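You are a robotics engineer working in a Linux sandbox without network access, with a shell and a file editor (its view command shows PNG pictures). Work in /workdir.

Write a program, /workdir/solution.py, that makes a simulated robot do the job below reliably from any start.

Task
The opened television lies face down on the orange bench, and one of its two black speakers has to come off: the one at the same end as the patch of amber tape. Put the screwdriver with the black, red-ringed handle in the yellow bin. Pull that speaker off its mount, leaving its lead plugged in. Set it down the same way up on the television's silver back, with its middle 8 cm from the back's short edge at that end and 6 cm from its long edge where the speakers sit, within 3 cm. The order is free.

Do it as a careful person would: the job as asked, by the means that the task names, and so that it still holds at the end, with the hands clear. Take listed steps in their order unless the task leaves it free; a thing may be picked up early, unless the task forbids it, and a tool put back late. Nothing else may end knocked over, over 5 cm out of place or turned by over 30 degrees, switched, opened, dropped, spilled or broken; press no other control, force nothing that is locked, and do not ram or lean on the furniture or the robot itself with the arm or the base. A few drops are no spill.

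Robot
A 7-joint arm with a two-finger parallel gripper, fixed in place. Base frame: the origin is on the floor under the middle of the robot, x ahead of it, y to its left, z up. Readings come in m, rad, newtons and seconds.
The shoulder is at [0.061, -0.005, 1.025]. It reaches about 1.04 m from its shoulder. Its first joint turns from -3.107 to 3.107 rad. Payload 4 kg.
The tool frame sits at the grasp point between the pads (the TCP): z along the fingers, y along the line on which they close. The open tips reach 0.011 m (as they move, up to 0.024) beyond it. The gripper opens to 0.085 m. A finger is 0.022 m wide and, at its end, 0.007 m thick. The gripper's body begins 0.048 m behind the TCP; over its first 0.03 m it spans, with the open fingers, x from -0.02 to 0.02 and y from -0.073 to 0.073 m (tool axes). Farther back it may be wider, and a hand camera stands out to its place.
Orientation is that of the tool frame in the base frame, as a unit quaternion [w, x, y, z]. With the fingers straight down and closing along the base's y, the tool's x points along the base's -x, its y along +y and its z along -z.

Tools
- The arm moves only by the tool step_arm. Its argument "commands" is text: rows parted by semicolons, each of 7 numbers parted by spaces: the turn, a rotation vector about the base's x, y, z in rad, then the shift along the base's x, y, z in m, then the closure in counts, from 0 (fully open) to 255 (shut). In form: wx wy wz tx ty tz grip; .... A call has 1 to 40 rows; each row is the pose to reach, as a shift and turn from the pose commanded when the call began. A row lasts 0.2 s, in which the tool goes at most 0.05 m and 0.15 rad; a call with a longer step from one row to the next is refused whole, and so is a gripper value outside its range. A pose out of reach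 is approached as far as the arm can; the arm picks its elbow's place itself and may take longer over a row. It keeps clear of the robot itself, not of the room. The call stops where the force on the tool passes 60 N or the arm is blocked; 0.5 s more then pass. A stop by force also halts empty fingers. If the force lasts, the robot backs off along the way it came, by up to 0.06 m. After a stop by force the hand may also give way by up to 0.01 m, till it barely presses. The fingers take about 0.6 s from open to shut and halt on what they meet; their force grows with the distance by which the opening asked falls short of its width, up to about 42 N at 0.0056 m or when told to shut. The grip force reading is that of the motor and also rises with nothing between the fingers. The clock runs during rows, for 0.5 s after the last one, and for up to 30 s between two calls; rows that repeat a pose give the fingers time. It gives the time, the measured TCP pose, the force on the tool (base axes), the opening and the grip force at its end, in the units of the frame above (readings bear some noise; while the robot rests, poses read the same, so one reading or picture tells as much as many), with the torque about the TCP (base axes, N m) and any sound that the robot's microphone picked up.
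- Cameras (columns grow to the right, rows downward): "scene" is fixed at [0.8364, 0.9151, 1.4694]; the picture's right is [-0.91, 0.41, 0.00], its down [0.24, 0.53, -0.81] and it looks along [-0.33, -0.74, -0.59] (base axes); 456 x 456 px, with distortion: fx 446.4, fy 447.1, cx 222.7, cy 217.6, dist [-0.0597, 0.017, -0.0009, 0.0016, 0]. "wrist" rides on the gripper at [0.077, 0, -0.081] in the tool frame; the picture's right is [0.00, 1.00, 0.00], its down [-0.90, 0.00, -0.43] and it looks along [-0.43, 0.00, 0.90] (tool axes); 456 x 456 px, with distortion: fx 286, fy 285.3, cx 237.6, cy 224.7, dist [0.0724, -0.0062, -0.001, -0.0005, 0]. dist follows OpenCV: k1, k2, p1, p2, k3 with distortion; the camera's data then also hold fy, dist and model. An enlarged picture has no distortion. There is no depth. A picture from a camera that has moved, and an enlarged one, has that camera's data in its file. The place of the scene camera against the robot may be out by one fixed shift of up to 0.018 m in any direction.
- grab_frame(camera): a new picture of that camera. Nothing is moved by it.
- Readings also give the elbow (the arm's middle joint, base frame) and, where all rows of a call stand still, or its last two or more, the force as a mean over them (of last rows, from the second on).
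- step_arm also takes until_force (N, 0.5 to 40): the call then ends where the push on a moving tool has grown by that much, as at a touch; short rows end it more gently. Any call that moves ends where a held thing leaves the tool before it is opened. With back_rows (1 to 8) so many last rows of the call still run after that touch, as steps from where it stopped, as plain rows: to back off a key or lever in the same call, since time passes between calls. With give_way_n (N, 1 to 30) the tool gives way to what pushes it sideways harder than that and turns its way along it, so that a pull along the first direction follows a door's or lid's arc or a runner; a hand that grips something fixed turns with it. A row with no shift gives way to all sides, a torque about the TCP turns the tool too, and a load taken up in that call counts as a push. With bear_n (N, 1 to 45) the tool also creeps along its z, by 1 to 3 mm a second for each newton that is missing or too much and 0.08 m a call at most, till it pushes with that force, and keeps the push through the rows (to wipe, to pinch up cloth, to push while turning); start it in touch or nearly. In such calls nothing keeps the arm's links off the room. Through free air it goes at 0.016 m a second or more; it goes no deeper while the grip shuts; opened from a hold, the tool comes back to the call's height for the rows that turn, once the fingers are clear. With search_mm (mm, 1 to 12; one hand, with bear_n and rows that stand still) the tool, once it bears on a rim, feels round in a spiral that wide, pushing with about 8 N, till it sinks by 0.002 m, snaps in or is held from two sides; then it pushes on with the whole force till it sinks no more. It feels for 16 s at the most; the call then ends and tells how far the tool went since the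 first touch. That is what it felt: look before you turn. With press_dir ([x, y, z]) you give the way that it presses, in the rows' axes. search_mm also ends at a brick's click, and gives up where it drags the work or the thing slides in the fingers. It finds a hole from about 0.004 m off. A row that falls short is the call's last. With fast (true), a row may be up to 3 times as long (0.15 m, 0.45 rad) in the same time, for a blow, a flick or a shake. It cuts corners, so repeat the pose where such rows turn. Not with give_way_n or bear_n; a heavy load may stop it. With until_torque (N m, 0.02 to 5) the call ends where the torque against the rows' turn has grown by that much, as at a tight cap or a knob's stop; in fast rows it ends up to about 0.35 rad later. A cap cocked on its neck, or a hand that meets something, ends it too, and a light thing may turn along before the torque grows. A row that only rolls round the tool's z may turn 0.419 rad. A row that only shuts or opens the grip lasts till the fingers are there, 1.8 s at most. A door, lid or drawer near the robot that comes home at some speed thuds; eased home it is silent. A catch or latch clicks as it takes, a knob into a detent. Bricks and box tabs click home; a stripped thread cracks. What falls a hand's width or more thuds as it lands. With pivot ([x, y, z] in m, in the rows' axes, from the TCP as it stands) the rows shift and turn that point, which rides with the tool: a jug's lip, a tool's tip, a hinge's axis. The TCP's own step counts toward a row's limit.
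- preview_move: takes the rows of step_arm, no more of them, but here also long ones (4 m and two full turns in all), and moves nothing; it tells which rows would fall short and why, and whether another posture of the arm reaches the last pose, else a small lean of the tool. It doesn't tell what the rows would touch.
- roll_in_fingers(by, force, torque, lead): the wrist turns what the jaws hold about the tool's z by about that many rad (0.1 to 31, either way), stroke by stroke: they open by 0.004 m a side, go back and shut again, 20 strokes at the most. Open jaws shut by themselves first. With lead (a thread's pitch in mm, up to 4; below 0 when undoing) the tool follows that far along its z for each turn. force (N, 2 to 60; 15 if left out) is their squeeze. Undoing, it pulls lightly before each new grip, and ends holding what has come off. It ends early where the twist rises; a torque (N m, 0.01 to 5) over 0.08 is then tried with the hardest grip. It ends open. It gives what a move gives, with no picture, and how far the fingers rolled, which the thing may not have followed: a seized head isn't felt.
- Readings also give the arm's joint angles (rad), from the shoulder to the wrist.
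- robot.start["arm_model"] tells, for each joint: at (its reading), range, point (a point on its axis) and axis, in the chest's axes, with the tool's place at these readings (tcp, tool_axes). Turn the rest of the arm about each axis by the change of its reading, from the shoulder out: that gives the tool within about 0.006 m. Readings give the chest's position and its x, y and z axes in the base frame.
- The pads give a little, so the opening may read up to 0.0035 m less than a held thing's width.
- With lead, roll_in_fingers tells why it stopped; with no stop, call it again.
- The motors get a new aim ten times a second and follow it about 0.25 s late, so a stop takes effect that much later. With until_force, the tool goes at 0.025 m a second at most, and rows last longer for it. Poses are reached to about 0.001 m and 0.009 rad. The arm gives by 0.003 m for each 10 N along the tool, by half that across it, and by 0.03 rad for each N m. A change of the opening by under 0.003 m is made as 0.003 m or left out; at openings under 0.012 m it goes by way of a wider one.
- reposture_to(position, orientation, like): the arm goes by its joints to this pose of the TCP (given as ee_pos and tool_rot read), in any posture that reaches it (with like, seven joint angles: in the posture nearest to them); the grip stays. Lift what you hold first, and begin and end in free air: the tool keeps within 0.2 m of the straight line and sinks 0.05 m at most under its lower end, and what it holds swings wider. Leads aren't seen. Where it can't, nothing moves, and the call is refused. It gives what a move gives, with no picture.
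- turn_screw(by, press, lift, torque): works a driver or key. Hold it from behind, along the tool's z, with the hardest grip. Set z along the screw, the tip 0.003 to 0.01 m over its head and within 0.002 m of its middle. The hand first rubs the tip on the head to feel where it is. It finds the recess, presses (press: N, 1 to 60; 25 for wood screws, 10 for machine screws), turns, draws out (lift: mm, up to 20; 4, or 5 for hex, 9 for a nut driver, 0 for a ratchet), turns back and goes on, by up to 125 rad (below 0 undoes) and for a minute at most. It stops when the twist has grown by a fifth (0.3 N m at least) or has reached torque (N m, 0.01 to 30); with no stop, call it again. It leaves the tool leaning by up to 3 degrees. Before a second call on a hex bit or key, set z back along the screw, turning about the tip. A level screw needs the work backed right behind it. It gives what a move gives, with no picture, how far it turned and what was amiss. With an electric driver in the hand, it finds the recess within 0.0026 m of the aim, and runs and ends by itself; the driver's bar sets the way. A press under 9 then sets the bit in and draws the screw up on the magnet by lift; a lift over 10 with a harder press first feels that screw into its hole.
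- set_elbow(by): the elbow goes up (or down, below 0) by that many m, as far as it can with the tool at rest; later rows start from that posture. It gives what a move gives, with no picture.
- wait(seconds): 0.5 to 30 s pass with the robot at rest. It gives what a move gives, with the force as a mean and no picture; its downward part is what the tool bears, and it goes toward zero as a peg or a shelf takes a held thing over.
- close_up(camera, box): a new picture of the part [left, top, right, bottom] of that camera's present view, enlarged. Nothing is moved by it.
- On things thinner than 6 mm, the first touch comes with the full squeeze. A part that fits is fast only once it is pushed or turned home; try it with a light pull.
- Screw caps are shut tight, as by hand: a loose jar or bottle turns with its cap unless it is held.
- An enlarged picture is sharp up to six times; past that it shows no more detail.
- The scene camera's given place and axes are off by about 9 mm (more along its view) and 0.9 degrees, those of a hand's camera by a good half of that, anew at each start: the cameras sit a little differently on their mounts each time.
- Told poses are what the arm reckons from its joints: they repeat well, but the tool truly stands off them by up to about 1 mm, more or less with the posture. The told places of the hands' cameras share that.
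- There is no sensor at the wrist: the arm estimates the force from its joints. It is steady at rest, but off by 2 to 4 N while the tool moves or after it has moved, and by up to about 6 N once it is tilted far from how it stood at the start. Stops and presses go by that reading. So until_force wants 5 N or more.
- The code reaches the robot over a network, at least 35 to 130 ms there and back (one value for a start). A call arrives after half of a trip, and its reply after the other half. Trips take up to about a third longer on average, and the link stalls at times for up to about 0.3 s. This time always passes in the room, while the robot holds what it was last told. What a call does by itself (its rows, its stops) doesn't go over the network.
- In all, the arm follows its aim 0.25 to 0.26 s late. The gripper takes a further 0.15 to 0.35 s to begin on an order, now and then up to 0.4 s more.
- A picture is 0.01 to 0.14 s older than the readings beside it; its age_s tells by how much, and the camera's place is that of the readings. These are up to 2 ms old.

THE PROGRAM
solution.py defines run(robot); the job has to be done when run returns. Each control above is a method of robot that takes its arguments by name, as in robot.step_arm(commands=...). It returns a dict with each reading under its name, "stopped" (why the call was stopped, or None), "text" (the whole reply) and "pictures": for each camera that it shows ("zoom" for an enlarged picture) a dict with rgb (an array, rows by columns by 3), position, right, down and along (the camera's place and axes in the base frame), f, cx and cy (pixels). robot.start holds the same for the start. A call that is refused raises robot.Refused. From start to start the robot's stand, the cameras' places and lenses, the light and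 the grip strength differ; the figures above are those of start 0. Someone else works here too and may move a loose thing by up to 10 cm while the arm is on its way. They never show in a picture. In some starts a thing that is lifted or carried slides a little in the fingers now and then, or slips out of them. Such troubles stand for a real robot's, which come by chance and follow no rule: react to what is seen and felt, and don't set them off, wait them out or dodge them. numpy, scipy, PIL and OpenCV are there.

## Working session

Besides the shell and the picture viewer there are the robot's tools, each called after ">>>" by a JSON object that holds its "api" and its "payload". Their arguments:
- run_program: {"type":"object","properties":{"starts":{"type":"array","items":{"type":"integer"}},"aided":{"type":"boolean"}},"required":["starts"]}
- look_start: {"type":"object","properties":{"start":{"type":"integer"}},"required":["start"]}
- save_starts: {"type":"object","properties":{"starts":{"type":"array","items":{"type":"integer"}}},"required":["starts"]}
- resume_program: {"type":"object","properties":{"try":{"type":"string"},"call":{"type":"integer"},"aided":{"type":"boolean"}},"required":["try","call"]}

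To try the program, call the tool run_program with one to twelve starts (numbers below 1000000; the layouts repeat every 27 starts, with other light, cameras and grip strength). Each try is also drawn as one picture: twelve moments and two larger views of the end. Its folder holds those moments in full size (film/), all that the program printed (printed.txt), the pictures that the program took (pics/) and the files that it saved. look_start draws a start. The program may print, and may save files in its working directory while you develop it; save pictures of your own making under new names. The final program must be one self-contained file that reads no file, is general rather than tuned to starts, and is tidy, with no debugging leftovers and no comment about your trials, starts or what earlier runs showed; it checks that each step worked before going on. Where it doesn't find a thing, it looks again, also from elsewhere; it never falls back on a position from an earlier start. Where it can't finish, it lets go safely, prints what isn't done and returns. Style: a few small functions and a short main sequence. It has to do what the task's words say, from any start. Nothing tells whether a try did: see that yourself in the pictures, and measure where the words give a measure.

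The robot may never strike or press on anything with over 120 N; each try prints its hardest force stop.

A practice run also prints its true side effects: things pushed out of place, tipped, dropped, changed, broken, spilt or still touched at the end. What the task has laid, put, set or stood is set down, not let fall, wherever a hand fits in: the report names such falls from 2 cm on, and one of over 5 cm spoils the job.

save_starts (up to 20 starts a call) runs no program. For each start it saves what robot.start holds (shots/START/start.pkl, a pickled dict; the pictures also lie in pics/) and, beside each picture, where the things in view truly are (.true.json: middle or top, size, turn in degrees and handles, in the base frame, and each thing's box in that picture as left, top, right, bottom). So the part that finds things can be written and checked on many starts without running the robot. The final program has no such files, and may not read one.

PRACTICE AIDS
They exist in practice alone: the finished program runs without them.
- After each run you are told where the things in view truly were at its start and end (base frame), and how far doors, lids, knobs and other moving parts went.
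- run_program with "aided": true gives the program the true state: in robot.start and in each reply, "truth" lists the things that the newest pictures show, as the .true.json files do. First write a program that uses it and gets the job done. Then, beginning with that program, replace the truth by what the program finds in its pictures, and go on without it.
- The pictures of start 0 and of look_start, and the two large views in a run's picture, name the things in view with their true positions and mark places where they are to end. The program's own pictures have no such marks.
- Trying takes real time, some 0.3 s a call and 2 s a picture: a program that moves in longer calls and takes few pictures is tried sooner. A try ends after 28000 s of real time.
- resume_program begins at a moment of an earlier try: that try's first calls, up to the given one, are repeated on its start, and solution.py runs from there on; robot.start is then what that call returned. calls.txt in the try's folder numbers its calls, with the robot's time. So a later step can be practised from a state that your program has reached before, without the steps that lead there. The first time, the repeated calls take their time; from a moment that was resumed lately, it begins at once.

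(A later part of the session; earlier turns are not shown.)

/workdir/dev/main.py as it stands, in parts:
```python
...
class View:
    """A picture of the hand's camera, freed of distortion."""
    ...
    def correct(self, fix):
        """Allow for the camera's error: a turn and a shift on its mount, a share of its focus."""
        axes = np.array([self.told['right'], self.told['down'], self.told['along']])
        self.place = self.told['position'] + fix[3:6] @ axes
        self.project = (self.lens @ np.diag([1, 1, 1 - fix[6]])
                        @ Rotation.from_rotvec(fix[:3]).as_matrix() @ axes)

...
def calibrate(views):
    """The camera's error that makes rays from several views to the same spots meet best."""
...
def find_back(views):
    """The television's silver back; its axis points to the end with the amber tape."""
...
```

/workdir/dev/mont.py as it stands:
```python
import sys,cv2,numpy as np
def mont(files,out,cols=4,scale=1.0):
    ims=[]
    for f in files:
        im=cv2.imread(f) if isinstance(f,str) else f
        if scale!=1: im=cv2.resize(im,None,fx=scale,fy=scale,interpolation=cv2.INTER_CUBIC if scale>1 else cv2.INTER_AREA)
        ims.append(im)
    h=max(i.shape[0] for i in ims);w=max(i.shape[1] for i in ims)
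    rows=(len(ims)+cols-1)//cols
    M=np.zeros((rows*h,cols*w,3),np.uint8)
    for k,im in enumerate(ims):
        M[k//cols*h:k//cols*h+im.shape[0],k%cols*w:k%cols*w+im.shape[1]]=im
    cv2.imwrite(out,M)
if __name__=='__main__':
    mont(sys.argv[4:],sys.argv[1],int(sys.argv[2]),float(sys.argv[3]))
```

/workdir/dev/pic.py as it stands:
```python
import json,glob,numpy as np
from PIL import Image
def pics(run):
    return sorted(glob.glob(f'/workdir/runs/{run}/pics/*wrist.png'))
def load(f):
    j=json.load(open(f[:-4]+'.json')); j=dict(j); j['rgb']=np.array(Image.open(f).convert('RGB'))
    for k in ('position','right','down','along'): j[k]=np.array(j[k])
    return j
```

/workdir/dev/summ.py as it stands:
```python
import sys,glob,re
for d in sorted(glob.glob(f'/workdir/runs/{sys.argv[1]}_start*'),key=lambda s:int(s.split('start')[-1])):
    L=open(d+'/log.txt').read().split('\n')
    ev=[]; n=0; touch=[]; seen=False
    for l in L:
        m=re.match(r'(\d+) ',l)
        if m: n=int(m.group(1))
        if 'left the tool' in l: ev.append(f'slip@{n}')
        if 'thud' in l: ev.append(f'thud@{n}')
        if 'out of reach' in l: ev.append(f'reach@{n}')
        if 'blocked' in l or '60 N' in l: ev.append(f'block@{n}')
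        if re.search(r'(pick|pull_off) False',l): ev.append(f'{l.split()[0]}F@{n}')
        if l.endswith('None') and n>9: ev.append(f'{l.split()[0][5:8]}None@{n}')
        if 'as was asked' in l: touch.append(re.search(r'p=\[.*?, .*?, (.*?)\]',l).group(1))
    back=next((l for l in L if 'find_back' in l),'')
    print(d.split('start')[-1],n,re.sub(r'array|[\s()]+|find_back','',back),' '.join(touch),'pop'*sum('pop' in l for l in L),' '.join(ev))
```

>>> {"api": "run_program", "payload": {"starts": [53,54,55,56,57,58,59,60,61,62,63,64]}}

```text
start 53: the program ran to its end; ended at 86 s after 45 calls; force stops 0; side effects: none; picture: runs/015_start53/film.png
truly, at the start (base frame, m): black cross-head screwdriver middle [0.487, 0.186, 0.807], turned -150.0 degrees; salvage bin middle [0.52, -0.18, 0.817], turned 0.0 degrees; opened television middle [0.54, 0.403, 0.801], turned -85.0 degrees; right speaker middle [0.401, 0.257, 0.813], turned -85.0 degrees; key and sensor board middle [0.369, 0.386, 0.795], turned -85.0 degrees; tape on the bracket middle [0.4, 0.392, 0.801], its own corners [[0.388, 0.431, 0.801], [0.395, 0.351, 0.801], [0.413, 0.353, 0.801], [0.405, 0.433, 0.801]], 100% lying open; right speaker lead middle [0.427, 0.382, 0.803]; main board middle [0.511, 0.353, 0.812], turned 170.0 degrees; speaker lead plug middle [0.446, 0.435, 0.808], turned 170.0 degrees; left speaker lead middle [0.414, 0.462, 0.806]; left speaker middle [0.377, 0.504, 0.813], turned -85.0 degrees; key lead middle [0.438, 0.446, 0.802]
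truly, at the end (base frame, m): black cross-head screwdriver middle [0.522, -0.181, 0.79], turned -90.0 degrees; salvage bin middle [0.52, -0.18, 0.817], turned 0.0 degrees; opened television middle [0.541, 0.403, 0.801], turned -85.0 degrees; right speaker middle [0.452, 0.195, 0.812], turned -84.0 degrees; right speaker lead middle [0.447, 0.326, 0.808]; main board middle [0.511, 0.354, 0.812], turned 167.0 degrees; amber tape middle [0.644, 0.229, 0.8], its own corners [[0.628, 0.256, 0.799], [0.63, 0.202, 0.799], [0.66, 0.203, 0.8], [0.658, 0.256, 0.8]], 100% lying open; tin lid middle [0.582, -0.047, 0.784], turned -90.0 degrees; tape on the bracket middle [0.401, 0.393, 0.801], its own corners [[0.388, 0.432, 0.801], [0.396, 0.352, 0.801], [0.414, 0.354, 0.801], [0.406, 0.433, 0.801]], 100% lying open; key and sensor board middle [0.369, 0.387, 0.795], turned -85.0 degrees; ribbon strand middle [0.612, 0.368, 0.802]; tape on the ribbon middle [0.621, 0.364, 0.801], its own corners [[0.641, 0.397, 0.799], [0.588, 0.343, 0.799], [0.6, 0.332, 0.799], [0.651, 0.386, 0.799]], 100% lying open; ribbon strand middle [0.614, 0.372, 0.802]; television bezel middle [0.533, 0.403, 0.789], turned -85.0 degrees; ribbon strand middle [0.615, 0.376, 0.803]; ribbon strand middle [0.616, 0.38, 0.803]
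The screwdriver lies in the bin.
The speaker stands 7 mm from its place.

start 54: the program ran to its end; ended at 91 s after 45 calls; force stops 0; side effects: none; picture: runs/015_start54/film.png
truly, at the start (base frame, m): black cross-head screwdriver middle [0.587, 0.136, 0.807], turned -150.0 degrees; salvage bin middle [0.62, -0.23, 0.817], turned 0.0 degrees; opened television middle [0.64, 0.353, 0.801], turned -85.0 degrees; right speaker middle [0.501, 0.207, 0.813], turned -85.0 degrees
truly, at the end (base frame, m): black cross-head screwdriver middle [0.62, -0.23, 0.79], turned -90.0 degrees; salvage bin middle [0.62, -0.23, 0.817], turned 0.0 degrees; opened television middle [0.64, 0.353, 0.801], turned -85.0 degrees; right speaker middle [0.553, 0.142, 0.812], turned -83.0 degrees; right speaker lead middle [0.547, 0.275, 0.809]; main board middle [0.61, 0.303, 0.812], turned 171.0 degrees; amber tape middle [0.743, 0.179, 0.8], its own corners [[0.728, 0.205, 0.799], [0.729, 0.152, 0.799], [0.759, 0.153, 0.8], [0.758, 0.206, 0.8]], 100% lying open; tin lid middle [0.682, -0.097, 0.784], turned -90.0 degrees; tape on the bracket middle [0.5, 0.342, 0.801], its own corners [[0.488, 0.381, 0.801], [0.495, 0.301, 0.801], [0.513, 0.303, 0.801], [0.506, 0.383, 0.801]], 100% lying open; key and sensor board middle [0.468, 0.336, 0.794], turned -85.0 degrees; ribbon strand middle [0.712, 0.317, 0.803]; tape on the ribbon middle [0.72, 0.314, 0.801], its own corners [[0.741, 0.347, 0.799], [0.688, 0.293, 0.799], [0.699, 0.281, 0.799], [0.751, 0.336, 0.799]], 100% lying open; ribbon strand middle [0.713, 0.321, 0.802]; television bezel middle [0.633, 0.352, 0.789], turned -85.0 degrees; ribbon strand middle [0.714, 0.325, 0.803]; ribbon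 strand middle [0.715, 0.329, 0.802]
The screwdriver lies in the bin.
The speaker stands 7 mm from its place.

start 55: the program ran to its end; ended at 85 s after 45 calls; force stops 0; side effects: none; picture: runs/015_start55/film.png
truly, at the start (base frame, m): black cross-head screwdriver middle [0.487, 0.186, 0.807], turned -150.0 degrees; salvage bin middle [0.52, -0.18, 0.817], turned 0.0 degrees; opened television middle [0.54, 0.403, 0.801], turned -85.0 degrees; right speaker middle [0.401, 0.257, 0.813], turned -85.0 degrees; key and sensor board middle [0.369, 0.386, 0.795], turned -85.0 degrees; tape on the bracket middle [0.4, 0.392, 0.801], its own corners [[0.388, 0.431, 0.801], [0.395, 0.351, 0.801], [0.413, 0.353, 0.801], [0.406, 0.433, 0.801]], 100% lying open; right speaker lead middle [0.427, 0.382, 0.803]; left speaker middle [0.377, 0.504, 0.813], turned -85.0 degrees; left speaker lead middle [0.414, 0.462, 0.806]; speaker lead plug middle [0.447, 0.435, 0.808], turned 170.0 degrees; key lead middle [0.438, 0.446, 0.802]; main board middle [0.511, 0.353, 0.812], turned 170.0 degrees
truly, at the end (base frame, m): black cross-head screwdriver middle [0.521, -0.181, 0.79], turned -90.0 degrees; salvage bin middle [0.52, -0.18, 0.817], turned 0.0 degrees; opened television middle [0.54, 0.402, 0.801], turned -85.0 degrees; right speaker middle [0.45, 0.194, 0.812], turned -84.0 degrees; right speaker lead middle [0.446, 0.325, 0.808]; main board middle [0.51, 0.353, 0.812], turned 171.0 degrees; amber tape middle [0.643, 0.228, 0.8], its own corners [[0.627, 0.255, 0.799], [0.629, 0.201, 0.799], [0.659, 0.202, 0.8], [0.657, 0.255, 0.8]], 100% lying open; tin lid middle [0.582, -0.047, 0.784], turned -90.0 degrees; tape on the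 bracket middle [0.4, 0.392, 0.801], its own corners [[0.387, 0.431, 0.801], [0.395, 0.351, 0.801], [0.413, 0.353, 0.801], [0.405, 0.433, 0.801]], 100% lying open; key and sensor board middle [0.368, 0.386, 0.794], turned -85.0 degrees; ribbon strand middle [0.612, 0.367, 0.802]; tape on the ribbon middle [0.62, 0.364, 0.801], its own corners [[0.64, 0.397, 0.799], [0.587, 0.342, 0.799], [0.598, 0.331, 0.799], [0.65, 0.385, 0.799]], 100% lying open; ribbon strand middle [0.613, 0.371, 0.802]; television bezel middle [0.532, 0.402, 0.789], turned -85.0 degrees; ribbon strand middle [0.614, 0.375, 0.803]; ribbon strand middle [0.615, 0.379, 0.802]
The screwdriver lies in the bin.
The speaker stands 6 mm from its place.

start 56: the program ran to its end; ended at 90 s after 45 calls; force stops 0; side effects: none; picture: runs/015_start56/film.png
truly, at the start (base frame, m): black cross-head screwdriver middle [0.537, 0.186, 0.807], turned -150.0 degrees; salvage bin middle [0.57, -0.18, 0.817], turned 0.0 degrees; opened television middle [0.59, 0.403, 0.801], turned -85.0 degrees; right speaker middle [0.451, 0.257, 0.813], turned -85.0 degrees; tin lid middle [0.632, -0.047, 0.784], turned -90.0 degrees
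truly, at the end (base frame, m): black cross-head screwdriver middle [0.571, -0.18, 0.79], turned -90.0 degrees; salvage bin middle [0.57, -0.18, 0.817], turned 0.0 degrees; opened television middle [0.59, 0.402, 0.801], turned -85.0 degrees; right speaker middle [0.5, 0.193, 0.812], turned -85.0 degrees; right speaker lead middle [0.496, 0.326, 0.809]; main board middle [0.56, 0.353, 0.812], turned 172.0 degrees; amber tape middle [0.693, 0.229, 0.8], its own corners [[0.678, 0.255, 0.799], [0.679, 0.202, 0.799], [0.709, 0.202, 0.8], [0.708, 0.256, 0.8]], 100% lying open; tin lid middle [0.632, -0.047, 0.784], turned -90.0 degrees; tape on the bracket middle [0.45, 0.392, 0.801], its own corners [[0.437, 0.431, 0.801], [0.445, 0.351, 0.801], [0.463, 0.353, 0.801], [0.455, 0.433, 0.801]], 100% lying open; key and sensor board middle [0.418, 0.386, 0.794], turned -85.0 degrees; ribbon strand middle [0.662, 0.367, 0.802]; tape on the ribbon middle [0.67, 0.364, 0.801], its own corners [[0.691, 0.397, 0.799], [0.638, 0.343, 0.799], [0.649, 0.331, 0.799], [0.701, 0.386, 0.799]], 100% lying open; ribbon strand middle [0.663, 0.371, 0.802]; television bezel middle [0.583, 0.402, 0.789], turned -85.0 degrees; ribbon strand middle [0.664, 0.375, 0.803]; ribbon strand middle [0.665, 0.379, 0.802]
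The screwdriver lies in the bin.
The speaker stands 7 mm from its place.

start 57: the program ran to its end; ended at 92 s after 45 calls; force stops 0; side effects: none; picture: runs/015_start57/film.png
truly, at the start (base frame, m): black cross-head screwdriver middle [0.487, 0.136, 0.807], turned -150.0 degrees; salvage bin middle [0.52, -0.23, 0.817], turned 0.0 degrees; opened television middle [0.54, 0.353, 0.801], turned -85.0 degrees; right speaker middle [0.401, 0.207, 0.813], turned -85.0 degrees; main board middle [0.511, 0.303, 0.812], turned 170.0 degrees; right speaker lead middle [0.427, 0.332, 0.803]; board screw middle [0.437, 0.337, 0.804], turned -85.0 degrees; amber tape middle [0.644, 0.179, 0.8], its own corners [[0.628, 0.205, 0.8], [0.63, 0.152, 0.8], [0.66, 0.153, 0.8], [0.658, 0.206, 0.8]], 100% lying open; tape on the bracket middle [0.4, 0.342, 0.801], its own corners [[0.388, 0.381, 0.801], [0.395, 0.301, 0.801], [0.413, 0.303, 0.801], [0.406, 0.383, 0.801]], 100% lying open; key and sensor board middle [0.369, 0.336, 0.795], turned -85.0 degrees; speaker lead plug middle [0.447, 0.385, 0.808], turned 170.0 degrees; ribbon strand middle [0.612, 0.317, 0.802]; key lead plug middle [0.484, 0.388, 0.808], turned 169.0 degrees; ribbon strand middle [0.613, 0.321, 0.802]; tape on the ribbon middle [0.62, 0.314, 0.801], its own corners [[0.641, 0.347, 0.799], [0.588, 0.293, 0.799], [0.599, 0.281, 0.799], [0.651, 0.336, 0.8]], 100% lying open; television bezel middle [0.533, 0.352, 0.789], turned -85.0 degrees
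truly, at the end (base frame, m): black cross-head screwdriver middle [0.521, -0.232, 0.79], turned -90.0 degrees; salvage bin middle [0.52, -0.23, 0.817], turned 0.0 degrees; opened television middle [0.54, 0.353, 0.801], turned -85.0 degrees; right speaker middle [0.449, 0.14, 0.812], turned -85.0 degrees; right speaker lead middle [0.446, 0.273, 0.809]; main board middle [0.51, 0.303, 0.812], turned 170.0 degrees; amber tape middle [0.644, 0.179, 0.8], its own corners [[0.628, 0.205, 0.8], [0.629, 0.152, 0.8], [0.659, 0.153, 0.8], [0.658, 0.206, 0.8]], 100% lying open; tin lid middle [0.582, -0.097, 0.784], turned -90.0 degrees; tape on the bracket middle [0.4, 0.342, 0.801], its own corners [[0.387, 0.381, 0.801], [0.395, 0.301, 0.801], [0.413, 0.303, 0.801], [0.405, 0.383, 0.801]], 100% lying open; key and sensor board middle [0.368, 0.336, 0.794], turned -85.0 degrees; ribbon strand middle [0.612, 0.317, 0.802]; tape on the ribbon middle [0.62, 0.314, 0.801], its own corners [[0.64, 0.347, 0.799], [0.588, 0.293, 0.799], [0.599, 0.281, 0.799], [0.651, 0.336, 0.799]], 100% lying open; ribbon strand middle [0.613, 0.321, 0.802]; television bezel middle [0.533, 0.352, 0.789], turned -85.0 degrees; ribbon strand middle [0.614, 0.325, 0.803]; ribbon strand middle [0.615, 0.329, 0.803]
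The screwdriver lies in the bin.
The speaker stands 7 mm from its place.

start 58: the program ran to its end; ended at 103 s after 56 calls; force stops 0; side effects: none; picture: runs/015_start58/film.png
truly, at the start (base frame, m): black cross-head screwdriver middle [0.537, 0.136, 0.807], turned -150.0 degrees; salvage bin middle [0.57, -0.23, 0.817], turned 0.0 degrees; opened television middle [0.59, 0.353, 0.801], turned -85.0 degrees; right speaker middle [0.451, 0.207, 0.813], turned -85.0 degrees; key and sensor board middle [0.419, 0.336, 0.795], turned -85.0 degrees; tape on the bracket middle [0.45, 0.342, 0.801], its own corners [[0.438, 0.381, 0.801], [0.445, 0.301, 0.801], [0.463, 0.303, 0.801], [0.456, 0.383, 0.801]], 100% lying open; left speaker middle [0.427, 0.454, 0.813], turned -85.0 degrees; right speaker lead middle [0.477, 0.332, 0.803]; left speaker lead middle [0.464, 0.412, 0.806]
truly, at the end (base frame, m): black cross-head screwdriver middle [0.57, -0.231, 0.79], turned -90.0 degrees; salvage bin middle [0.57, -0.23, 0.817], turned 0.0 degrees; opened television middle [0.589, 0.353, 0.801], turned -85.0 degrees; right speaker middle [0.499, 0.142, 0.812], turned -82.0 degrees; right speaker lead middle [0.495, 0.275, 0.809]; main board middle [0.56, 0.303, 0.812], turned 168.0 degrees; amber tape middle [0.693, 0.178, 0.8], its own corners [[0.677, 0.205, 0.799], [0.678, 0.151, 0.8], [0.708, 0.152, 0.8], [0.707, 0.205, 0.8]], 100% lying open; spare screw middle [0.639, -0.088, 0.786], turned -15.0 degrees; tin lid middle [0.632, -0.097, 0.784], turned -90.0 degrees; spare screw middle [0.645, -0.097, 0.786], turned 25.0 degrees; ribbon strand middle [0.661, 0.317, 0.802]; tape on the ribbon middle [0.669, 0.314, 0.801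], its own corners [[0.69, 0.347, 0.799], [0.637, 0.293, 0.799], [0.648, 0.281, 0.799], [0.7, 0.336, 0.799]], 100% lying open; ribbon strand middle [0.662, 0.321, 0.802]; television bezel middle [0.582, 0.352, 0.789], turned -85.0 degrees; ribbon strand middle [0.664, 0.325, 0.803]; ribbon strand middle [0.665, 0.329, 0.802]
The screwdriver lies in the bin.
The speaker stands 6 mm from its place.

start 59: the program ran to its end; ended at 86 s after 45 calls; force stops 0; side effects: none; picture: runs/015_start59/film.png
truly, at the start (base frame, m): black cross-head screwdriver middle [0.587, 0.136, 0.807], turned -150.0 degrees; salvage bin middle [0.62, -0.23, 0.817], turned 0.0 degrees; opened television middle [0.64, 0.353, 0.801], turned -85.0 degrees; right speaker middle [0.501, 0.207, 0.813], turned -85.0 degrees; left speaker middle [0.477, 0.454, 0.813], turned -85.0 degrees; key and sensor board middle [0.469, 0.336, 0.795], turned -85.0 degrees; tape on the bracket middle [0.5, 0.342, 0.801], its own corners [[0.488, 0.381, 0.801], [0.495, 0.301, 0.801], [0.513, 0.303, 0.801], [0.505, 0.383, 0.801]], 100% lying open; left speaker lead middle [0.514, 0.412, 0.806]; right speaker lead middle [0.527, 0.332, 0.803]; key lead middle [0.538, 0.396, 0.802]; speaker lead plug middle [0.546, 0.385, 0.808], turned 170.0 degrees; key lead plug middle [0.584, 0.389, 0.808], turned 169.0 degrees; backlight lead middle [0.559, 0.517, 0.801]; tape over the leads middle [0.595, 0.42, 0.8], its own corners [[0.56, 0.404, 0.799], [0.634, 0.42, 0.799], [0.631, 0.436, 0.799], [0.556, 0.42, 0.799]], 100% lying open; backlight lead plug middle [0.605, 0.391, 0.808], turned 170.0 degrees; main board middle [0.611, 0.303, 0.812], turned 170.0 degrees
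truly, at the end (base frame, m): black cross-head screwdriver middle [0.62, -0.231, 0.79], turned -90.0 degrees; salvage bin middle [0.62, -0.23, 0.817], turned 0.0 degrees; opened television middle [0.64, 0.353, 0.801], turned -85.0 degrees; right speaker middle [0.552, 0.143, 0.812], turned -82.0 degrees; right speaker lead middle [0.547, 0.275, 0.809]; main board middle [0.61, 0.303, 0.812], turned 169.0 degrees; amber tape middle [0.743, 0.179, 0.8], its own corners [[0.728, 0.205, 0.8], [0.729, 0.152, 0.8], [0.759, 0.153, 0.8], [0.758, 0.206, 0.8]], 100% lying open; tin lid middle [0.682, -0.097, 0.784], turned -90.0 degrees; tape on the bracket middle [0.5, 0.342, 0.801], its own corners [[0.487, 0.381, 0.801], [0.495, 0.301, 0.801], [0.513, 0.303, 0.801], [0.505, 0.383, 0.801]], 100% lying open; key and sensor board middle [0.468, 0.336, 0.795], turned -85.0 degrees; ribbon strand middle [0.712, 0.317, 0.802]; tape on the ribbon middle [0.72, 0.314, 0.801], its own corners [[0.74, 0.347, 0.799], [0.688, 0.293, 0.799], [0.699, 0.281, 0.799], [0.751, 0.336, 0.799]], 100% lying open; ribbon strand middle [0.713, 0.321, 0.802]; television bezel middle [0.632, 0.352, 0.789], turned -85.0 degrees; ribbon strand middle [0.714, 0.325, 0.803]; ribbon strand middle [0.715, 0.329, 0.803]
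The screwdriver lies in the bin.
The speaker stands 6 mm from its place.

start 60: the program ran to its end; ended at 87 s after 45 calls; force stops 0; side effects: none; picture: runs/015_start60/film.png
truly, at the start (base frame, m): black cross-head screwdriver middle [0.487, 0.186, 0.807], turned -150.0 degrees; salvage bin middle [0.52, -0.18, 0.817], turned 0.0 degrees; opened television middle [0.54, 0.403, 0.801], turned -85.0 degrees; right speaker middle [0.401, 0.257, 0.813], turned -85.0 degrees; tin lid middle [0.582, -0.047, 0.784], turned -90.0 degrees; board screw middle [0.445, 0.303, 0.804], turned -85.0 degrees; amber tape middle [0.644, 0.229, 0.8], its own corners [[0.628, 0.255, 0.8], [0.63, 0.202, 0.8], [0.66, 0.203, 0.8], [0.658, 0.256, 0.8]], 100% lying open; main board middle [0.511, 0.353, 0.812], turned 170.0 degrees
truly, at the end (base frame, m): black cross-head screwdriver middle [0.522, -0.181, 0.79], turned -90.0 degrees; salvage bin middle [0.52, -0.18, 0.817], turned 0.0 degrees; opened television middle [0.541, 0.403, 0.801], turned -84.0 degrees; right speaker middle [0.448, 0.193, 0.812], turned -85.0 degrees; right speaker lead middle [0.447, 0.325, 0.809]; main board middle [0.511, 0.354, 0.812], turned 167.0 degrees; amber tape middle [0.645, 0.229, 0.8], its own corners [[0.629, 0.256, 0.799], [0.631, 0.202, 0.799], [0.661, 0.203, 0.8], [0.659, 0.256, 0.8]], 100% lying open; tape on the bracket middle [0.401, 0.392, 0.801], its own corners [[0.388, 0.431, 0.801], [0.396, 0.352, 0.801], [0.414, 0.353, 0.801], [0.406, 0.433, 0.801]], 100% lying open; key and sensor board middle [0.369, 0.386, 0.795], turned -84.0 degrees; ribbon strand middle [0.613, 0.368, 0.802]; tape on the ribbon middle [0.621, 0.365, 0.801], its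 own corners [[0.641, 0.398, 0.799], [0.589, 0.343, 0.799], [0.6, 0.332, 0.799], [0.652, 0.387, 0.799]], 100% lying open; television bezel middle [0.533, 0.402, 0.789], turned -84.0 degrees; ribbon strand middle [0.614, 0.372, 0.802]; ribbon strand middle [0.615, 0.376, 0.803]; ribbon strand middle [0.616, 0.38, 0.802]; ribbon strand middle [0.617, 0.384, 0.802]
The screwdriver lies in the bin.
The speaker stands 6 mm from its place.

start 61: the program ran to its end; ended at 89 s after 45 calls; force stops 0; side effects: none; picture: runs/015_start61/film.png
truly, at the start (base frame, m): black cross-head screwdriver middle [0.537, 0.186, 0.807], turned -150.0 degrees; salvage bin middle [0.57, -0.18, 0.817], turned 0.0 degrees; opened television middle [0.59, 0.403, 0.801], turned -85.0 degrees; right speaker middle [0.451, 0.257, 0.813], turned -85.0 degrees; main board middle [0.561, 0.353, 0.812], turned 170.0 degrees; key and sensor board middle [0.419, 0.386, 0.795], turned -85.0 degrees
truly, at the end (base frame, m): black cross-head screwdriver middle [0.569, -0.179, 0.79], turned -90.0 degrees; salvage bin middle [0.57, -0.18, 0.817], turned 0.0 degrees; opened television middle [0.589, 0.402, 0.801], turned -85.0 degrees; right speaker middle [0.499, 0.192, 0.812], turned -84.0 degrees; right speaker lead middle [0.496, 0.324, 0.809]; main board middle [0.56, 0.353, 0.812], turned 170.0 degrees; amber tape middle [0.693, 0.228, 0.8], its own corners [[0.677, 0.255, 0.8], [0.679, 0.201, 0.8], [0.709, 0.202, 0.8], [0.707, 0.255, 0.8]], 100% lying open; tin lid middle [0.632, -0.047, 0.784], turned -90.0 degrees; tape on the bracket middle [0.45, 0.392, 0.801], its own corners [[0.437, 0.431, 0.801], [0.445, 0.351, 0.801], [0.463, 0.353, 0.801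], [0.455, 0.433, 0.801]], 100% lying open; key and sensor board middle [0.418, 0.386, 0.794], turned -85.0 degrees; television bezel middle [0.582, 0.402, 0.789], turned -85.0 degrees; key lead middle [0.487, 0.446, 0.802]; left speaker lead middle [0.463, 0.462, 0.806]; tape over the leads middle [0.545, 0.47, 0.8], its own corners [[0.51, 0.453, 0.799], [0.584, 0.469, 0.799], [0.581, 0.486, 0.799], [0.506, 0.47, 0.799]], 100% lying open; source board cover middle [0.738, 0.411, 0.808], turned to -0.0 degrees (shut 0.0, open 130.0); left speaker middle [0.427, 0.504, 0.813], turned -85.0 degrees
truly, parts that move: source board cover turns from 0 (shut) to 130 (open) degrees: -0 at the start, -0 to -0 on the way, -0 at the end
The screwdriver lies in the bin.
The speaker stands 7 mm from its place.

start 62: the program ran to its end; ended at 91 s after 45 calls; force stops 0; side effects: none; picture: runs/015_start62/film.png
truly, at the start (base frame, m): black cross-head screwdriver middle [0.487, 0.136, 0.807], turned -150.0 degrees; salvage bin middle [0.52, -0.23, 0.817], turned 0.0 degrees; opened television middle [0.54, 0.353, 0.801], turned -85.0 degrees; right speaker middle [0.401, 0.207, 0.813], turned -85.0 degrees; board screw middle [0.445, 0.253, 0.804], turned -85.0 degrees; main board middle [0.511, 0.303, 0.812], turned 170.0 degrees; board screw middle [0.437, 0.338, 0.804], turned -85.0 degrees; right speaker lead middle [0.427, 0.332, 0.803]; tape on the bracket middle [0.4, 0.342, 0.801], its own corners [[0.388, 0.381, 0.801], [0.395, 0.301, 0.801], [0.413, 0.303, 0.801], [0.405, 0.383, 0.801]], 100% lying open; speaker lead plug middle [0.446, 0.385, 0.808], turned 170.0 degrees; key and sensor board middle [0.369, 0.336, 0.795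], turned -85.0 degrees; key lead plug middle [0.484, 0.389, 0.808], turned 169.0 degrees; backlight lead plug middle [0.505, 0.391, 0.808], turned 170.0 degrees; key lead middle [0.438, 0.396, 0.802]; left speaker lead middle [0.414, 0.412, 0.806]; television bezel middle [0.533, 0.352, 0.789], turned -85.0 degrees
truly, at the end (base frame, m): black cross-head screwdriver middle [0.519, -0.23, 0.79], turned -90.0 degrees; salvage bin middle [0.52, -0.23, 0.817], turned 0.0 degrees; opened television middle [0.539, 0.353, 0.801], turned -85.0 degrees; right speaker middle [0.45, 0.144, 0.812], turned -83.0 degrees; right speaker lead middle [0.446, 0.276, 0.809]; main board middle [0.51, 0.303, 0.812], turned 167.0 degrees; amber tape middle [0.643, 0.179, 0.8], its own corners [[0.627, 0.205, 0.799], [0.628, 0.152, 0.8], [0.658, 0.152, 0.8], [0.657, 0.205, 0.8]], 100% lying open; tin lid middle [0.582, -0.097, 0.784], turned -90.0 degrees; ribbon strand middle [0.611, 0.317, 0.803]; tape on the ribbon middle [0.62, 0.314, 0.801], its own corners [[0.64, 0.347, 0.799], [0.588, 0.293, 0.799], [0.599, 0.281, 0.799], [0.651, 0.336, 0.799]], 100% lying open; ribbon strand middle [0.612, 0.321, 0.802]; television bezel middle [0.532, 0.352, 0.789], turned -85.0 degrees; ribbon strand middle [0.614, 0.325, 0.803]; ribbon strand middle [0.615, 0.329, 0.802]; ribbon strand middle [0.616, 0.333, 0.802]; ribbon plug middle [0.663, 0.3, 0.803], turned -85.0 degrees
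The screwdriver lies in the bin.
The speaker stands 6 mm from its place.

start 63: the program ran to its end; ended at 87 s after 45 calls; force stops 0; side effects: none; picture: runs/015_start63/film.png
truly, at the start (base frame, m): black cross-head screwdriver middle [0.537, 0.136, 0.807], turned -150.0 degrees; salvage bin middle [0.57, -0.23, 0.817], turned 0.0 degrees; opened television middle [0.59, 0.353, 0.801], turned -85.0 degrees; right speaker middle [0.451, 0.207, 0.813], turned -85.0 degrees; board screw middle [0.495, 0.253, 0.804], turned -85.0 degrees; main board middle [0.561, 0.303, 0.812], turned 170.0 degrees; board screw middle [0.487, 0.337, 0.804], turned -85.0 degrees; right speaker lead middle [0.477, 0.332, 0.803]; tape on the bracket middle [0.45, 0.342, 0.801], its own corners [[0.438, 0.381, 0.801], [0.445, 0.301, 0.801], [0.463, 0.303, 0.801], [0.456, 0.383, 0.801]], 100% lying open; speaker lead plug middle [0.497, 0.385, 0.808], turned 170.0 degrees; key and sensor board middle [0.419, 0.336, 0.795], turned -85.0 degrees; key lead plug middle [0.534, 0.388, 0.808], turned 169.0 degrees; backlight lead plug middle [0.555, 0.39, 0.808], turned 170.0 degrees; key lead middle [0.488, 0.396, 0.802]; left speaker lead middle [0.464, 0.412, 0.806]; television bezel middle [0.583, 0.352, 0.789], turned -85.0 degrees
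truly, at the end (base frame, m): black cross-head screwdriver middle [0.57, -0.231, 0.79], turned -90.0 degrees; salvage bin middle [0.57, -0.23, 0.817], turned 0.0 degrees; opened television middle [0.59, 0.353, 0.801], turned -85.0 degrees; right speaker middle [0.501, 0.144, 0.812], turned -84.0 degrees; right speaker lead middle [0.497, 0.275, 0.809]; main board middle [0.56, 0.303, 0.812], turned 171.0 degrees; amber tape middle [0.693, 0.179, 0.8], its own corners [[0.677, 0.205, 0.8], [0.679, 0.152, 0.8], [0.709, 0.153, 0.8], [0.707, 0.206, 0.8]], 100% lying open; tin lid middle [0.632, -0.097, 0.784], turned -90.0 degrees; tape on the bracket middle [0.45, 0.342, 0.801], its own corners [[0.438, 0.381, 0.801], [0.445, 0.301, 0.801], [0.463, 0.303, 0.801], [0.455, 0.383, 0.801]], 100% lying open; key and sensor board middle [0.418, 0.336, 0.794], turned -85.0 degrees; ribbon strand middle [0.662, 0.317, 0.803]; tape on the ribbon middle [0.67, 0.314, 0.801], its own corners [[0.69, 0.347, 0.799], [0.637, 0.293, 0.799], [0.649, 0.281, 0.799], [0.701, 0.336, 0.8]], 100% lying open; ribbon strand middle [0.663, 0.321, 0.802]; television bezel middle [0.583, 0.352, 0.789], turned -85.0 degrees; ribbon strand middle [0.664, 0.325, 0.803]; ribbon strand middle [0.665, 0.329, 0.802]
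The screwdriver lies in the bin.
The speaker stands 6 mm from its place.

start 64: the program ran to its end; ended at 143 s after 86 calls; force stops 0; side effects: none; picture: runs/015_start64/film.png
truly, at the start (base frame, m): black cross-head screwdriver middle [0.587, 0.136, 0.807], turned -150.0 degrees; salvage bin middle [0.62, -0.23, 0.817], turned 0.0 degrees; opened television middle [0.64, 0.353, 0.801], turned -85.0 degrees; right speaker middle [0.501, 0.207, 0.813], turned -85.0 degrees; tin lid middle [0.682, -0.097, 0.784], turned -90.0 degrees; main board middle [0.611, 0.303, 0.812], turned 170.0 degrees
truly, at the end (base frame, m): black cross-head screwdriver middle [0.619, -0.23, 0.79], turned -90.0 degrees; salvage bin middle [0.62, -0.23, 0.817], turned 0.0 degrees; opened television middle [0.64, 0.353, 0.801], turned -85.0 degrees; right speaker middle [0.551, 0.144, 0.812], turned -76.0 degrees; right speaker lead middle [0.547, 0.272, 0.809]; main board middle [0.61, 0.303, 0.812], turned 169.0 degrees; amber tape middle [0.743, 0.178, 0.8], its own corners [[0.727, 0.205, 0.8], [0.729, 0.152, 0.8], [0.759, 0.152, 0.8], [0.757, 0.205, 0.8]], 100% lying open; spare screw middle [0.674, -0.087, 0.786], turned 5.0 degrees; spare screw middle [0.681, -0.098, 0.786], turned -25.0 degrees; spare screw middle [0.672, -0.105, 0.786], turned -6.0 degrees; tin lid middle [0.682, -0.097, 0.784], turned -90.0 degrees; spare screw middle [0.686, -0.108, 0.786], turned 45.0 degrees; tape on the bracket middle [0.5, 0.342, 0.801], its own corners [[0.488, 0.381, 0.801], [0.495, 0.301, 0.801], [0.513, 0.303, 0.801], [0.506, 0.383, 0.801]], 100% lying open; key and sensor board middle [0.468, 0.336, 0.795], turned -85.0 degrees; ribbon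 strand middle [0.712, 0.317, 0.802]; tape on the ribbon middle [0.72, 0.314, 0.801], its own corners [[0.74, 0.347, 0.799], [0.688, 0.293, 0.799], [0.699, 0.281, 0.799], [0.751, 0.336, 0.799]], 100% lying open
The screwdriver lies in the bin.
The speaker stands 6 mm from its place.
```

```bash
cd /workdir; python3 dev/summ.py 015; sed -n 12,200p runs/015_start64/log.txt | cut -c1-175
```

```text
53 45 [0.5406,0.4021,0.798],-84.6 0.8229 0.8097 0.8236 0.8253 pop scrNone@31
54 45 [0.6384,0.3519,0.802],-84.3 0.8228 0.8083 0.8231 0.8242 pop scrNone@31
55 45 [0.5372,0.4032,0.796],-84.4 0.8225 0.8078 0.8229 0.824 pop scrNone@31
56 45 [0.5877,0.4015,0.8],-84.4 0.8223 0.8093 0.8226 0.8279 pop scrNone@10 scrNone@31
57 45 [0.5371,0.3509,0.804],-84.5 0.8224 0.8077 0.8228 0.8299 pop scrNone@31
58 56 [0.5852,0.348,0.81],-84.6 0.8222 0.8224 0.807 0.8224 0.8234 pop slip@19 thud@19 scrNone@42
59 45 [0.6381,0.35,0.798],-84.4 0.8225 0.8081 0.8227 0.8252 pop scrNone@31
60 45 [0.5376,0.4032,0.8],-84.6 0.8226 0.8075 0.8236 0.8247 pop scrNone@31
61 45 [0.5857,0.4018,0.802],-84.4 0.8217 0.8063 0.8221 0.8235 pop scrNone@10 scrNone@31
62 45 [0.5368,0.3516,0.804],-84.5 0.8222 0.8074 0.8224 0.8245 pop scrNone@31
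63 45 [0.5881,0.3521,0.802],-84.5 0.8226 0.8074 0.8232 0.8239 pop scrNone@31
64 86 [0.6387,0.3509,0.8],-84.4 0.8224 0.8091 0.8224 0.8231 0.8248 pop binNone@10 binNone@10 binNone@10 binNone@10 binNone@12 binNone@14 binNone@16 binNone@18 reach@19 binNone@20 reach@21 binNone@22 binNone@24 binNone@26 reach@27 binNone@28 binNone@30 scrNone@59 slip@68
   find_bin None
   find_bin None
   find_bin None
   find_bin None
11 t=27.5 p=[0.6384, 0.352, 0.9109] F=[-0.8, 0.5, -0.6] gap=0.085 q7=0.927  
12 look
   find_bin None
13 t=29.2 p=[0.6378, 0.3509, 1.0049] F=[-0.7, 0.3, -1.1] gap=0.085 q7=1.103  
14 look
   find_bin None
15 t=31.5 p=[0.5189, 0.3503, 1.0055] F=[1.3, -0.4, -0.3] gap=0.085 q7=0.709  
16 look
   find_bin None
17 t=33.5 p=[0.6397, 0.2309, 1.0048] F=[-1.0, 1.4, 1.5] gap=0.085 q7=1.047  
18 look
   find_bin None
19 t=35.3 p=[0.6372, 0.3535, 1.0037] F=[0.9, -0.1, -0.2] gap=0.085 q7=1.096  ['out of reach, approached as far as the arm can: row 4 (row 4: joint 4 at its end (1 is at the sh
20 look
   find_bin None
21 t=36.3 p=[0.6392, 0.3523, 1.004] F=[-0.6, 0.9, -0.3] gap=0.085 q7=1.11  ['out of reach, approached as far as the arm can: row 1 (row 1: joint 4 at its end (1 is at the shou
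22 look
   find_bin None
23 t=38.9 p=[0.5184, 0.2305, 1.0045] F=[0.4, 1.8, -1.9] gap=0.085 q7=0.908  
24 look
   find_bin None
25 t=41.5 p=[0.5189, 0.4716, 1.0045] F=[0.0, 0.4, -1.2] gap=0.085 q7=0.759  
26 look
   find_bin None
27 t=43.4 p=[0.6403, 0.3485, 1.0051] F=[-0.1, -0.6, -0.7] gap=0.085 q7=1.119  ['out of reach, approached as far as the arm can: row 5 (row 5: joint 4 at its end (1 is at the s
28 look
   find_bin None
29 t=46.5 p=[0.3982, 0.351, 1.0052] F=[0.4, 1.3, -0.7] gap=0.085 q7=0.63  
30 look
   find_bin None
31 t=49.5 p=[0.639, 0.1105, 1.0046] F=[0.2, 1.1, -0.7] gap=0.085 q7=1.278  
32 look
   find_bin (array([ 0.6203, -0.1441,  0.857 ]), 89.5)
33 t=52.0 p=[0.6198, -0.1438, 0.942] F=[0.1, -0.1, -0.8] gap=0.085 q7=1.581  
34 look
   find_bin (array([ 0.6187, -0.2057,  0.857 ]), 89.9)
35 t=53.4 p=[0.6186, -0.206, 0.9421] F=[-0.8, -1.3, 0.2] gap=0.085 q7=1.705  
36 look
   find_bin (array([ 0.6186, -0.2272,  0.857 ]), 89.8)
37 t=54.5 p=[0.6191, -0.2268, 0.9416] F=[-0.1, -0.2, -0.1] gap=0.085 q7=1.737  
38 look
   find_bin (array([ 0.6183, -0.2309,  0.857 ]), 89.8)
   find_screwdriver (array([0.6014, 0.1381, 0.8166]), -149.6)
39 t=57.6 p=[0.6009, 0.1385, 0.917] F=[1.4, 0.1, -0.1] gap=0.085 q7=0.155  
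40 look
   find_screwdriver (array([0.5996, 0.1424, 0.8061]), -149.6)
41 t=59.4 p=[0.6011, 0.1385, 0.9172] F=[1.1, 0.0, 0.1] gap=0.032 q7=0.157  ['mean force: [1.16, 0.15, 0.02]']
42 t=60.5 p=[0.6, 0.1422, 0.9107] F=[-0.2, -0.8, -0.2] gap=0.032 q7=0.148  
43 t=61.9 p=[0.5998, 0.1421, 0.8614] F=[0.4, 0.7, -0.1] gap=0.032 q7=0.141  
44 t=65.7 p=[0.5997, 0.1422, 0.8224] F=[1.0, -0.2, 0.2] gap=0.032 q7=0.127 UF ["stopped in row 16: the force on the tool changed by as much as was asked; the commanded pose no
45 t=66.7 p=[0.5995, 0.1421, 0.8247] F=[1.2, -0.5, -0.2] gap=0.032 q7=0.127  
46 t=68.3 p=[0.5993, 0.1422, 0.8236] F=[1.6, 1.1, 0.4] gap=0.0133 q7=0.129  ['mean force: [1.52, 0.78, 0.35]']
   pick True
47 t=70.1 p=[0.5994, 0.1429, 0.9116] F=[-1.0, 0.7, -0.7] gap=0.0133 q7=0.15  
48 t=72.9 p=[0.6179, -0.2317, 0.9424] F=[-0.1, 0.0, 0.4] gap=0.0133 q7=1.77  
49 look
   find_bin (array([ 0.6183, -0.2308,  0.857 ]), 89.8)
   find_screwdriver (array([ 0.6195, -0.2306,  0.9267]), -87.2)
50 t=74.1 p=[0.6183, -0.2161, 0.911] F=[-1.0, -0.2, 0.4] gap=0.0133 q7=1.728  
51 t=81.4 p=[0.6193, -0.2167, 0.8091] F=[-1.1, 1.4, 0.6] gap=0.0133 q7=1.682 UF ["stopped in row 33: the force on the tool changed by as much as was asked; the commanded pose 
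   lay_in_bin True
52 t=82.9 p=[0.6193, -0.2168, 0.8091] F=[-1.0, 1.2, 0.0] gap=0.032 q7=1.682  ['mean force: [-0.92, 1.24, 0.04]']
53 t=84.9 p=[0.6184, -0.2162, 0.9109] F=[-0.1, 0.7, -0.7] gap=0.032 q7=1.717  
54 t=85.9 p=[0.6189, -0.2309, 0.942] F=[0.4, -0.1, -0.8] gap=0.032 q7=1.759  
55 look
   find_bin (array([ 0.6181, -0.2307,  0.857 ]), 89.8)
56 t=87.0 p=[0.618, -0.2172, 0.9104] F=[-1.2, 0.1, -0.4] gap=0.032 q7=1.721  
57 look
   find_screwdriver (array([ 0.6184, -0.2171,  0.7881]), -89.9)
58 t=90.2 p=[0.5074, 0.1488, 0.9653] F=[-0.2, -2.0, -0.9] gap=0.032 q7=1.096  
59 look
   find_speaker (array([0.4999, 0.2055, 0.825 ]), -85.0)
   find_screwdriver None
60 t=92.3 p=[0.5075, 0.1485, 0.9651] F=[-0.2, -2.1, -0.8] gap=0.0421 q7=1.096  ['mean force: [-0.02, -2.04, -0.82]']
61 t=93.5 p=[0.5001, 0.2061, 0.9109] F=[0.7, 0.5, -2.1] gap=0.0421 q7=0.937  
62 t=94.9 p=[0.4997, 0.2051, 0.8644] F=[0.2, 0.1, 1.5] gap=0.0421 q7=0.902  
63 t=99.1 p=[0.5009, 0.2057, 0.8224] F=[-2.5, 0.5, 2.1] gap=0.0421 q7=0.867 UF ["stopped in row 18: the force on the tool changed by as much as was asked; the commanded pose n
64 t=100.1 p=[0.5005, 0.2055, 0.8238] F=[-1.9, -0.9, 0.2] gap=0.0421 q7=0.876  
65 t=101.6 p=[0.5008, 0.2059, 0.8248] F=[0.1, -0.5, 2.3] gap=0.0222 q7=0.876  ['mean force: [-0.72, -0.76, 1.56]']
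   pick True
66 t=104.2 p=[0.5003, 0.2054, 0.8396] F=[-0.2, 0.2, 0.1] gap=0.0222 q7=0.897 UF ['heard: pop']
67 t=107.2 p=[0.5006, 0.2063, 0.8611] F=[0.0, 1.5, -0.9] gap=0.0222 q7=0.901 UF 
   pull_off True
68 t=109.3 p=[0.5141, 0.1881, 0.8606] F=[0.8, 2.3, 1.7] gap=0.0 q7=0.948 UF ['stopped in row 8: the held thing left the tool; the commanded pose is now the measured one']
   set_down False
69 t=110.8 p=[0.5144, 0.1883, 0.8609] F=[0.4, 2.2, 2.0] gap=0.0417 q7=0.948  ['mean force: [0.5, 2.25, 2.13]']
70 t=112.2 p=[0.5139, 0.1883, 0.9107] F=[-0.9, -0.5, -0.7] gap=0.0417 q7=0.986  
71 t=113.4 p=[0.519, 0.133, 0.9652] F=[0.9, 1.5, -0.2] gap=0.0417 q7=1.129  
72 look
   find_speaker (array([0.5189, 0.1892, 0.825 ]), -78.0)
73 t=115.2 p=[0.519, 0.1332, 0.9649] F=[1.0, 1.5, -0.2] gap=0.0417 q7=1.127  ['mean force: [0.89, 1.39, -0.08]']
74 t=116.4 p=[0.5182, 0.1892, 0.9104] F=[0.1, -0.3, -0.8] gap=0.0417 q7=1.093  
75 t=117.8 p=[0.5192, 0.1896, 0.8644] F=[-0.4, -0.1, 1.0] gap=0.0417 q7=1.066  
76 t=121.8 p=[0.5193, 0.1892, 0.8231] F=[-0.7, -0.1, 4.1] gap=0.0417 q7=1.028 UF ["stopped in row 17: the force on the tool changed by as much as was asked; the commanded pose
77 t=122.8 p=[0.5193, 0.1892, 0.8238] F=[-0.7, 0.6, 1.5] gap=0.0417 q7=1.03  
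78 t=124.8 p=[0.5192, 0.1892, 0.8249] F=[-0.5, 1.4, 1.2] gap=0.0222 q7=1.042  ['mean force: [-0.24, 1.13, 1.12]']
   pick True
79 t=127.4 p=[0.5195, 0.189, 0.8408] F=[-1.5, 0.4, -0.1] gap=0.0222 q7=1.042 UF 
80 t=130.4 p=[0.5189, 0.1889, 0.8602] F=[0.1, 0.8, 0.5] gap=0.0222 q7=1.056 UF 
   pull_off True
81 t=135.0 p=[0.5506, 0.1419, 0.8599] F=[-0.9, -1.0, 0.5] gap=0.0222 q7=1.183 UF 
82 t=138.8 p=[0.5507, 0.1422, 0.8248] F=[1.4, 1.1, 1.1] gap=0.0222 q7=1.157 UF ["stopped in row 16: the force on the tool changed by as much as was asked; the commanded pose n
   set_down True
83 t=140.2 p=[0.5506, 0.1423, 0.8249] F=[1.2, 1.8, -0.2] gap=0.0413 q7=1.15  ['mean force: [1.27, 1.6, -0.14]']
84 t=142.0 p=[0.5506, 0.1413, 0.9108] F=[0.2, 1.1, -1.8] gap=0.0413 q7=1.213  
85 t=143.2 p=[0.5625, 0.0877, 0.9654] F=[0.1, -0.6, -0.2] gap=0.0413 q7=1.353  
86 look
   find_speaker (array([0.5493, 0.1426, 0.825 ]), -77.0)
```

```bash
cd /workdir; sed -n 18,50p runs/015_start58/log.txt | cut -c1-175
```

```text
14 t=26.4 p=[0.551, 0.1416, 0.9209] F=[-1.0, 0.2, 0.3] gap=0.0321 q7=-0.031  
15 t=27.8 p=[0.55, 0.142, 0.8704] F=[0.8, -0.6, 0.1] gap=0.0321 q7=-0.054  
16 t=32.1 p=[0.5509, 0.1418, 0.8222] F=[-0.4, 0.0, 3.0] gap=0.0321 q7=-0.082 UF ["stopped in row 19: the force on the tool changed by as much as was asked; the commanded pose 
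17 t=33.1 p=[0.551, 0.1415, 0.8241] F=[0.0, -0.7, 1.9] gap=0.0321 q7=-0.08  
18 t=34.4 p=[0.551, 0.1416, 0.8241] F=[-0.3, -0.4, 1.3] gap=0.014 q7=-0.089  ['mean force: [-0.28, -0.52, 1.5]']
   pick True
19 t=36.0 p=[0.5507, 0.1416, 0.916] F=[0.0, -1.0, 0.6] gap=0.0 q7=-0.016  ['heard: thud', 'stopped in row 5: the held thing left the tool; the commanded pose is now the measur
   lay_in_bin False
20 t=37.5 p=[0.5507, 0.1416, 0.9159] F=[0.1, -0.7, 0.6] gap=0.0321 q7=-0.016  ['mean force: [0.05, -0.9, 0.67]']
21 t=38.5 p=[0.551, 0.1415, 0.9213] F=[0.3, -0.7, 0.9] gap=0.0321 q7=-0.012  
22 t=39.5 p=[0.5508, 0.1415, 0.921] F=[0.4, -0.6, 0.9] gap=0.0321 q7=-0.012  
23 look
   find_screwdriver (array([0.5548, 0.1434, 0.816 ]), -157.8)
24 t=40.5 p=[0.5508, 0.1415, 0.9211] F=[0.4, -0.7, 1.0] gap=0.0321 q7=-0.012  ['mean force: [0.31, -0.64, 0.95]']
25 t=41.7 p=[0.554, 0.1434, 0.9207] F=[0.6, -0.6, 1.7] gap=0.0321 q7=-0.147  
26 t=43.1 p=[0.5546, 0.1434, 0.8712] F=[0.4, -1.0, 1.0] gap=0.0321 q7=-0.164  
27 t=47.5 p=[0.5556, 0.1435, 0.8224] F=[0.0, 0.2, 1.4] gap=0.0321 q7=-0.187 UF ["stopped in row 19: the force on the tool changed by as much as was asked; the commanded pose n
28 t=48.4 p=[0.5553, 0.1434, 0.8234] F=[-0.1, -1.4, 0.3] gap=0.0321 q7=-0.197  
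29 t=49.8 p=[0.5554, 0.1434, 0.8235] F=[0.0, -1.3, 0.6] gap=0.0143 q7=-0.197  ['mean force: [0.03, -1.34, 0.46]']
   pick True
30 t=51.5 p=[0.5553, 0.1438, 0.9214] F=[0.4, -0.2, -0.3] gap=0.0143 q7=-0.127  
31 t=54.5 p=[0.5644, -0.2325, 0.9521] F=[1.0, -1.4, 0.3] gap=0.0135 q7=1.649  
32 look
   find_bin (array([ 0.5685, -0.2312,  0.867 ]), 89.9)
   find_screwdriver (array([ 0.5675, -0.2308,  0.9468]), -87.2)
33 t=55.5 p=[0.5689, -0.2174, 0.921] F=[0.8, -0.2, -0.5] gap=0.0135 q7=1.606  
34 t=63.5 p=[0.5686, -0.2174, 0.807] F=[0.3, 0.0, 0.2] gap=0.0135 q7=1.536 UF ["stopped in row 37: the force on the tool changed by as much as was asked; the commanded pose no
   lay_in_bin True
35 t=64.8 p=[0.5687, -0.2178, 0.8072] F=[0.1, -0.3, 1.1] gap=0.0321 q7=1.531  ['mean force: [0.12, -0.2, 0.83]']
36 t=66.8 p=[0.569, -0.2173, 0.9218] F=[-0.8, -1.0, 0.6] gap=0.0321 q7=1.613  
37 t=67.8 p=[0.5635, -0.232, 0.952] F=[0.3, -0.4, 0.1] gap=0.0321 q7=1.672  
38 look
   find_bin (array([ 0.5684, -0.2313,  0.867 ]), 90.0)
```

```bash
cd /workdir; cat > dev/t7.py <<'E'
import sys,glob; sys.path.insert(0,'/workdir/dev')
from pic import *
from main import *
from mont import mont
def survey_views(run):
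    vs=[View(load(f),np.zeros(7)) for f in pics(run)[1:6]]
    fix=calibrate(vs)
    for v in vs: v.correct(fix)
    return vs,fix
if __name__=='__main__':
    ims=[]
    for run,mask in (('015_start64','yellow'),('015_start58','silver')):
        vs,fix=survey_views(run); print(run,fix.round(4),find_back(vs))
        ims+=[v.rgb[...,::-1] for v in vs]+[cv2.cvtColor(np.uint8(getattr(v,mask)())*255,cv2.COLOR_GRAY2BGR) for v in vs]
    mont(ims,'/tmp/m.png',5,0.8)
E
python3 dev/t7.py; ls runs/015_start64/pics | head -16
```

```text
015_start64 [ 0.0021  0.0104  0.003  -0.007   0.0005  0.0016  0.0022] Thing(place=array([0.63874626, 0.35089684, 0.8       ]), axis=array([ 0.09769005, -0.99521689, -0.        ]))
015_start58 [-0.0023  0.0053 -0.001   0.0044  0.0029  0.0015  0.0006] Thing(place=array([0.58524531, 0.34803355, 0.81      ]), axis=array([ 0.09425314, -0.99554826, -0.        ]))
000_scene.json
000_scene.png
000_wrist.json
000_wrist.png
001_wrist.json
001_wrist.png
005_wrist.json
005_wrist.png
007_wrist.json
007_wrist.png
010_wrist.json
010_wrist.png
012_wrist.json
012_wrist.png
015_wrist.json
015_wrist.png
```

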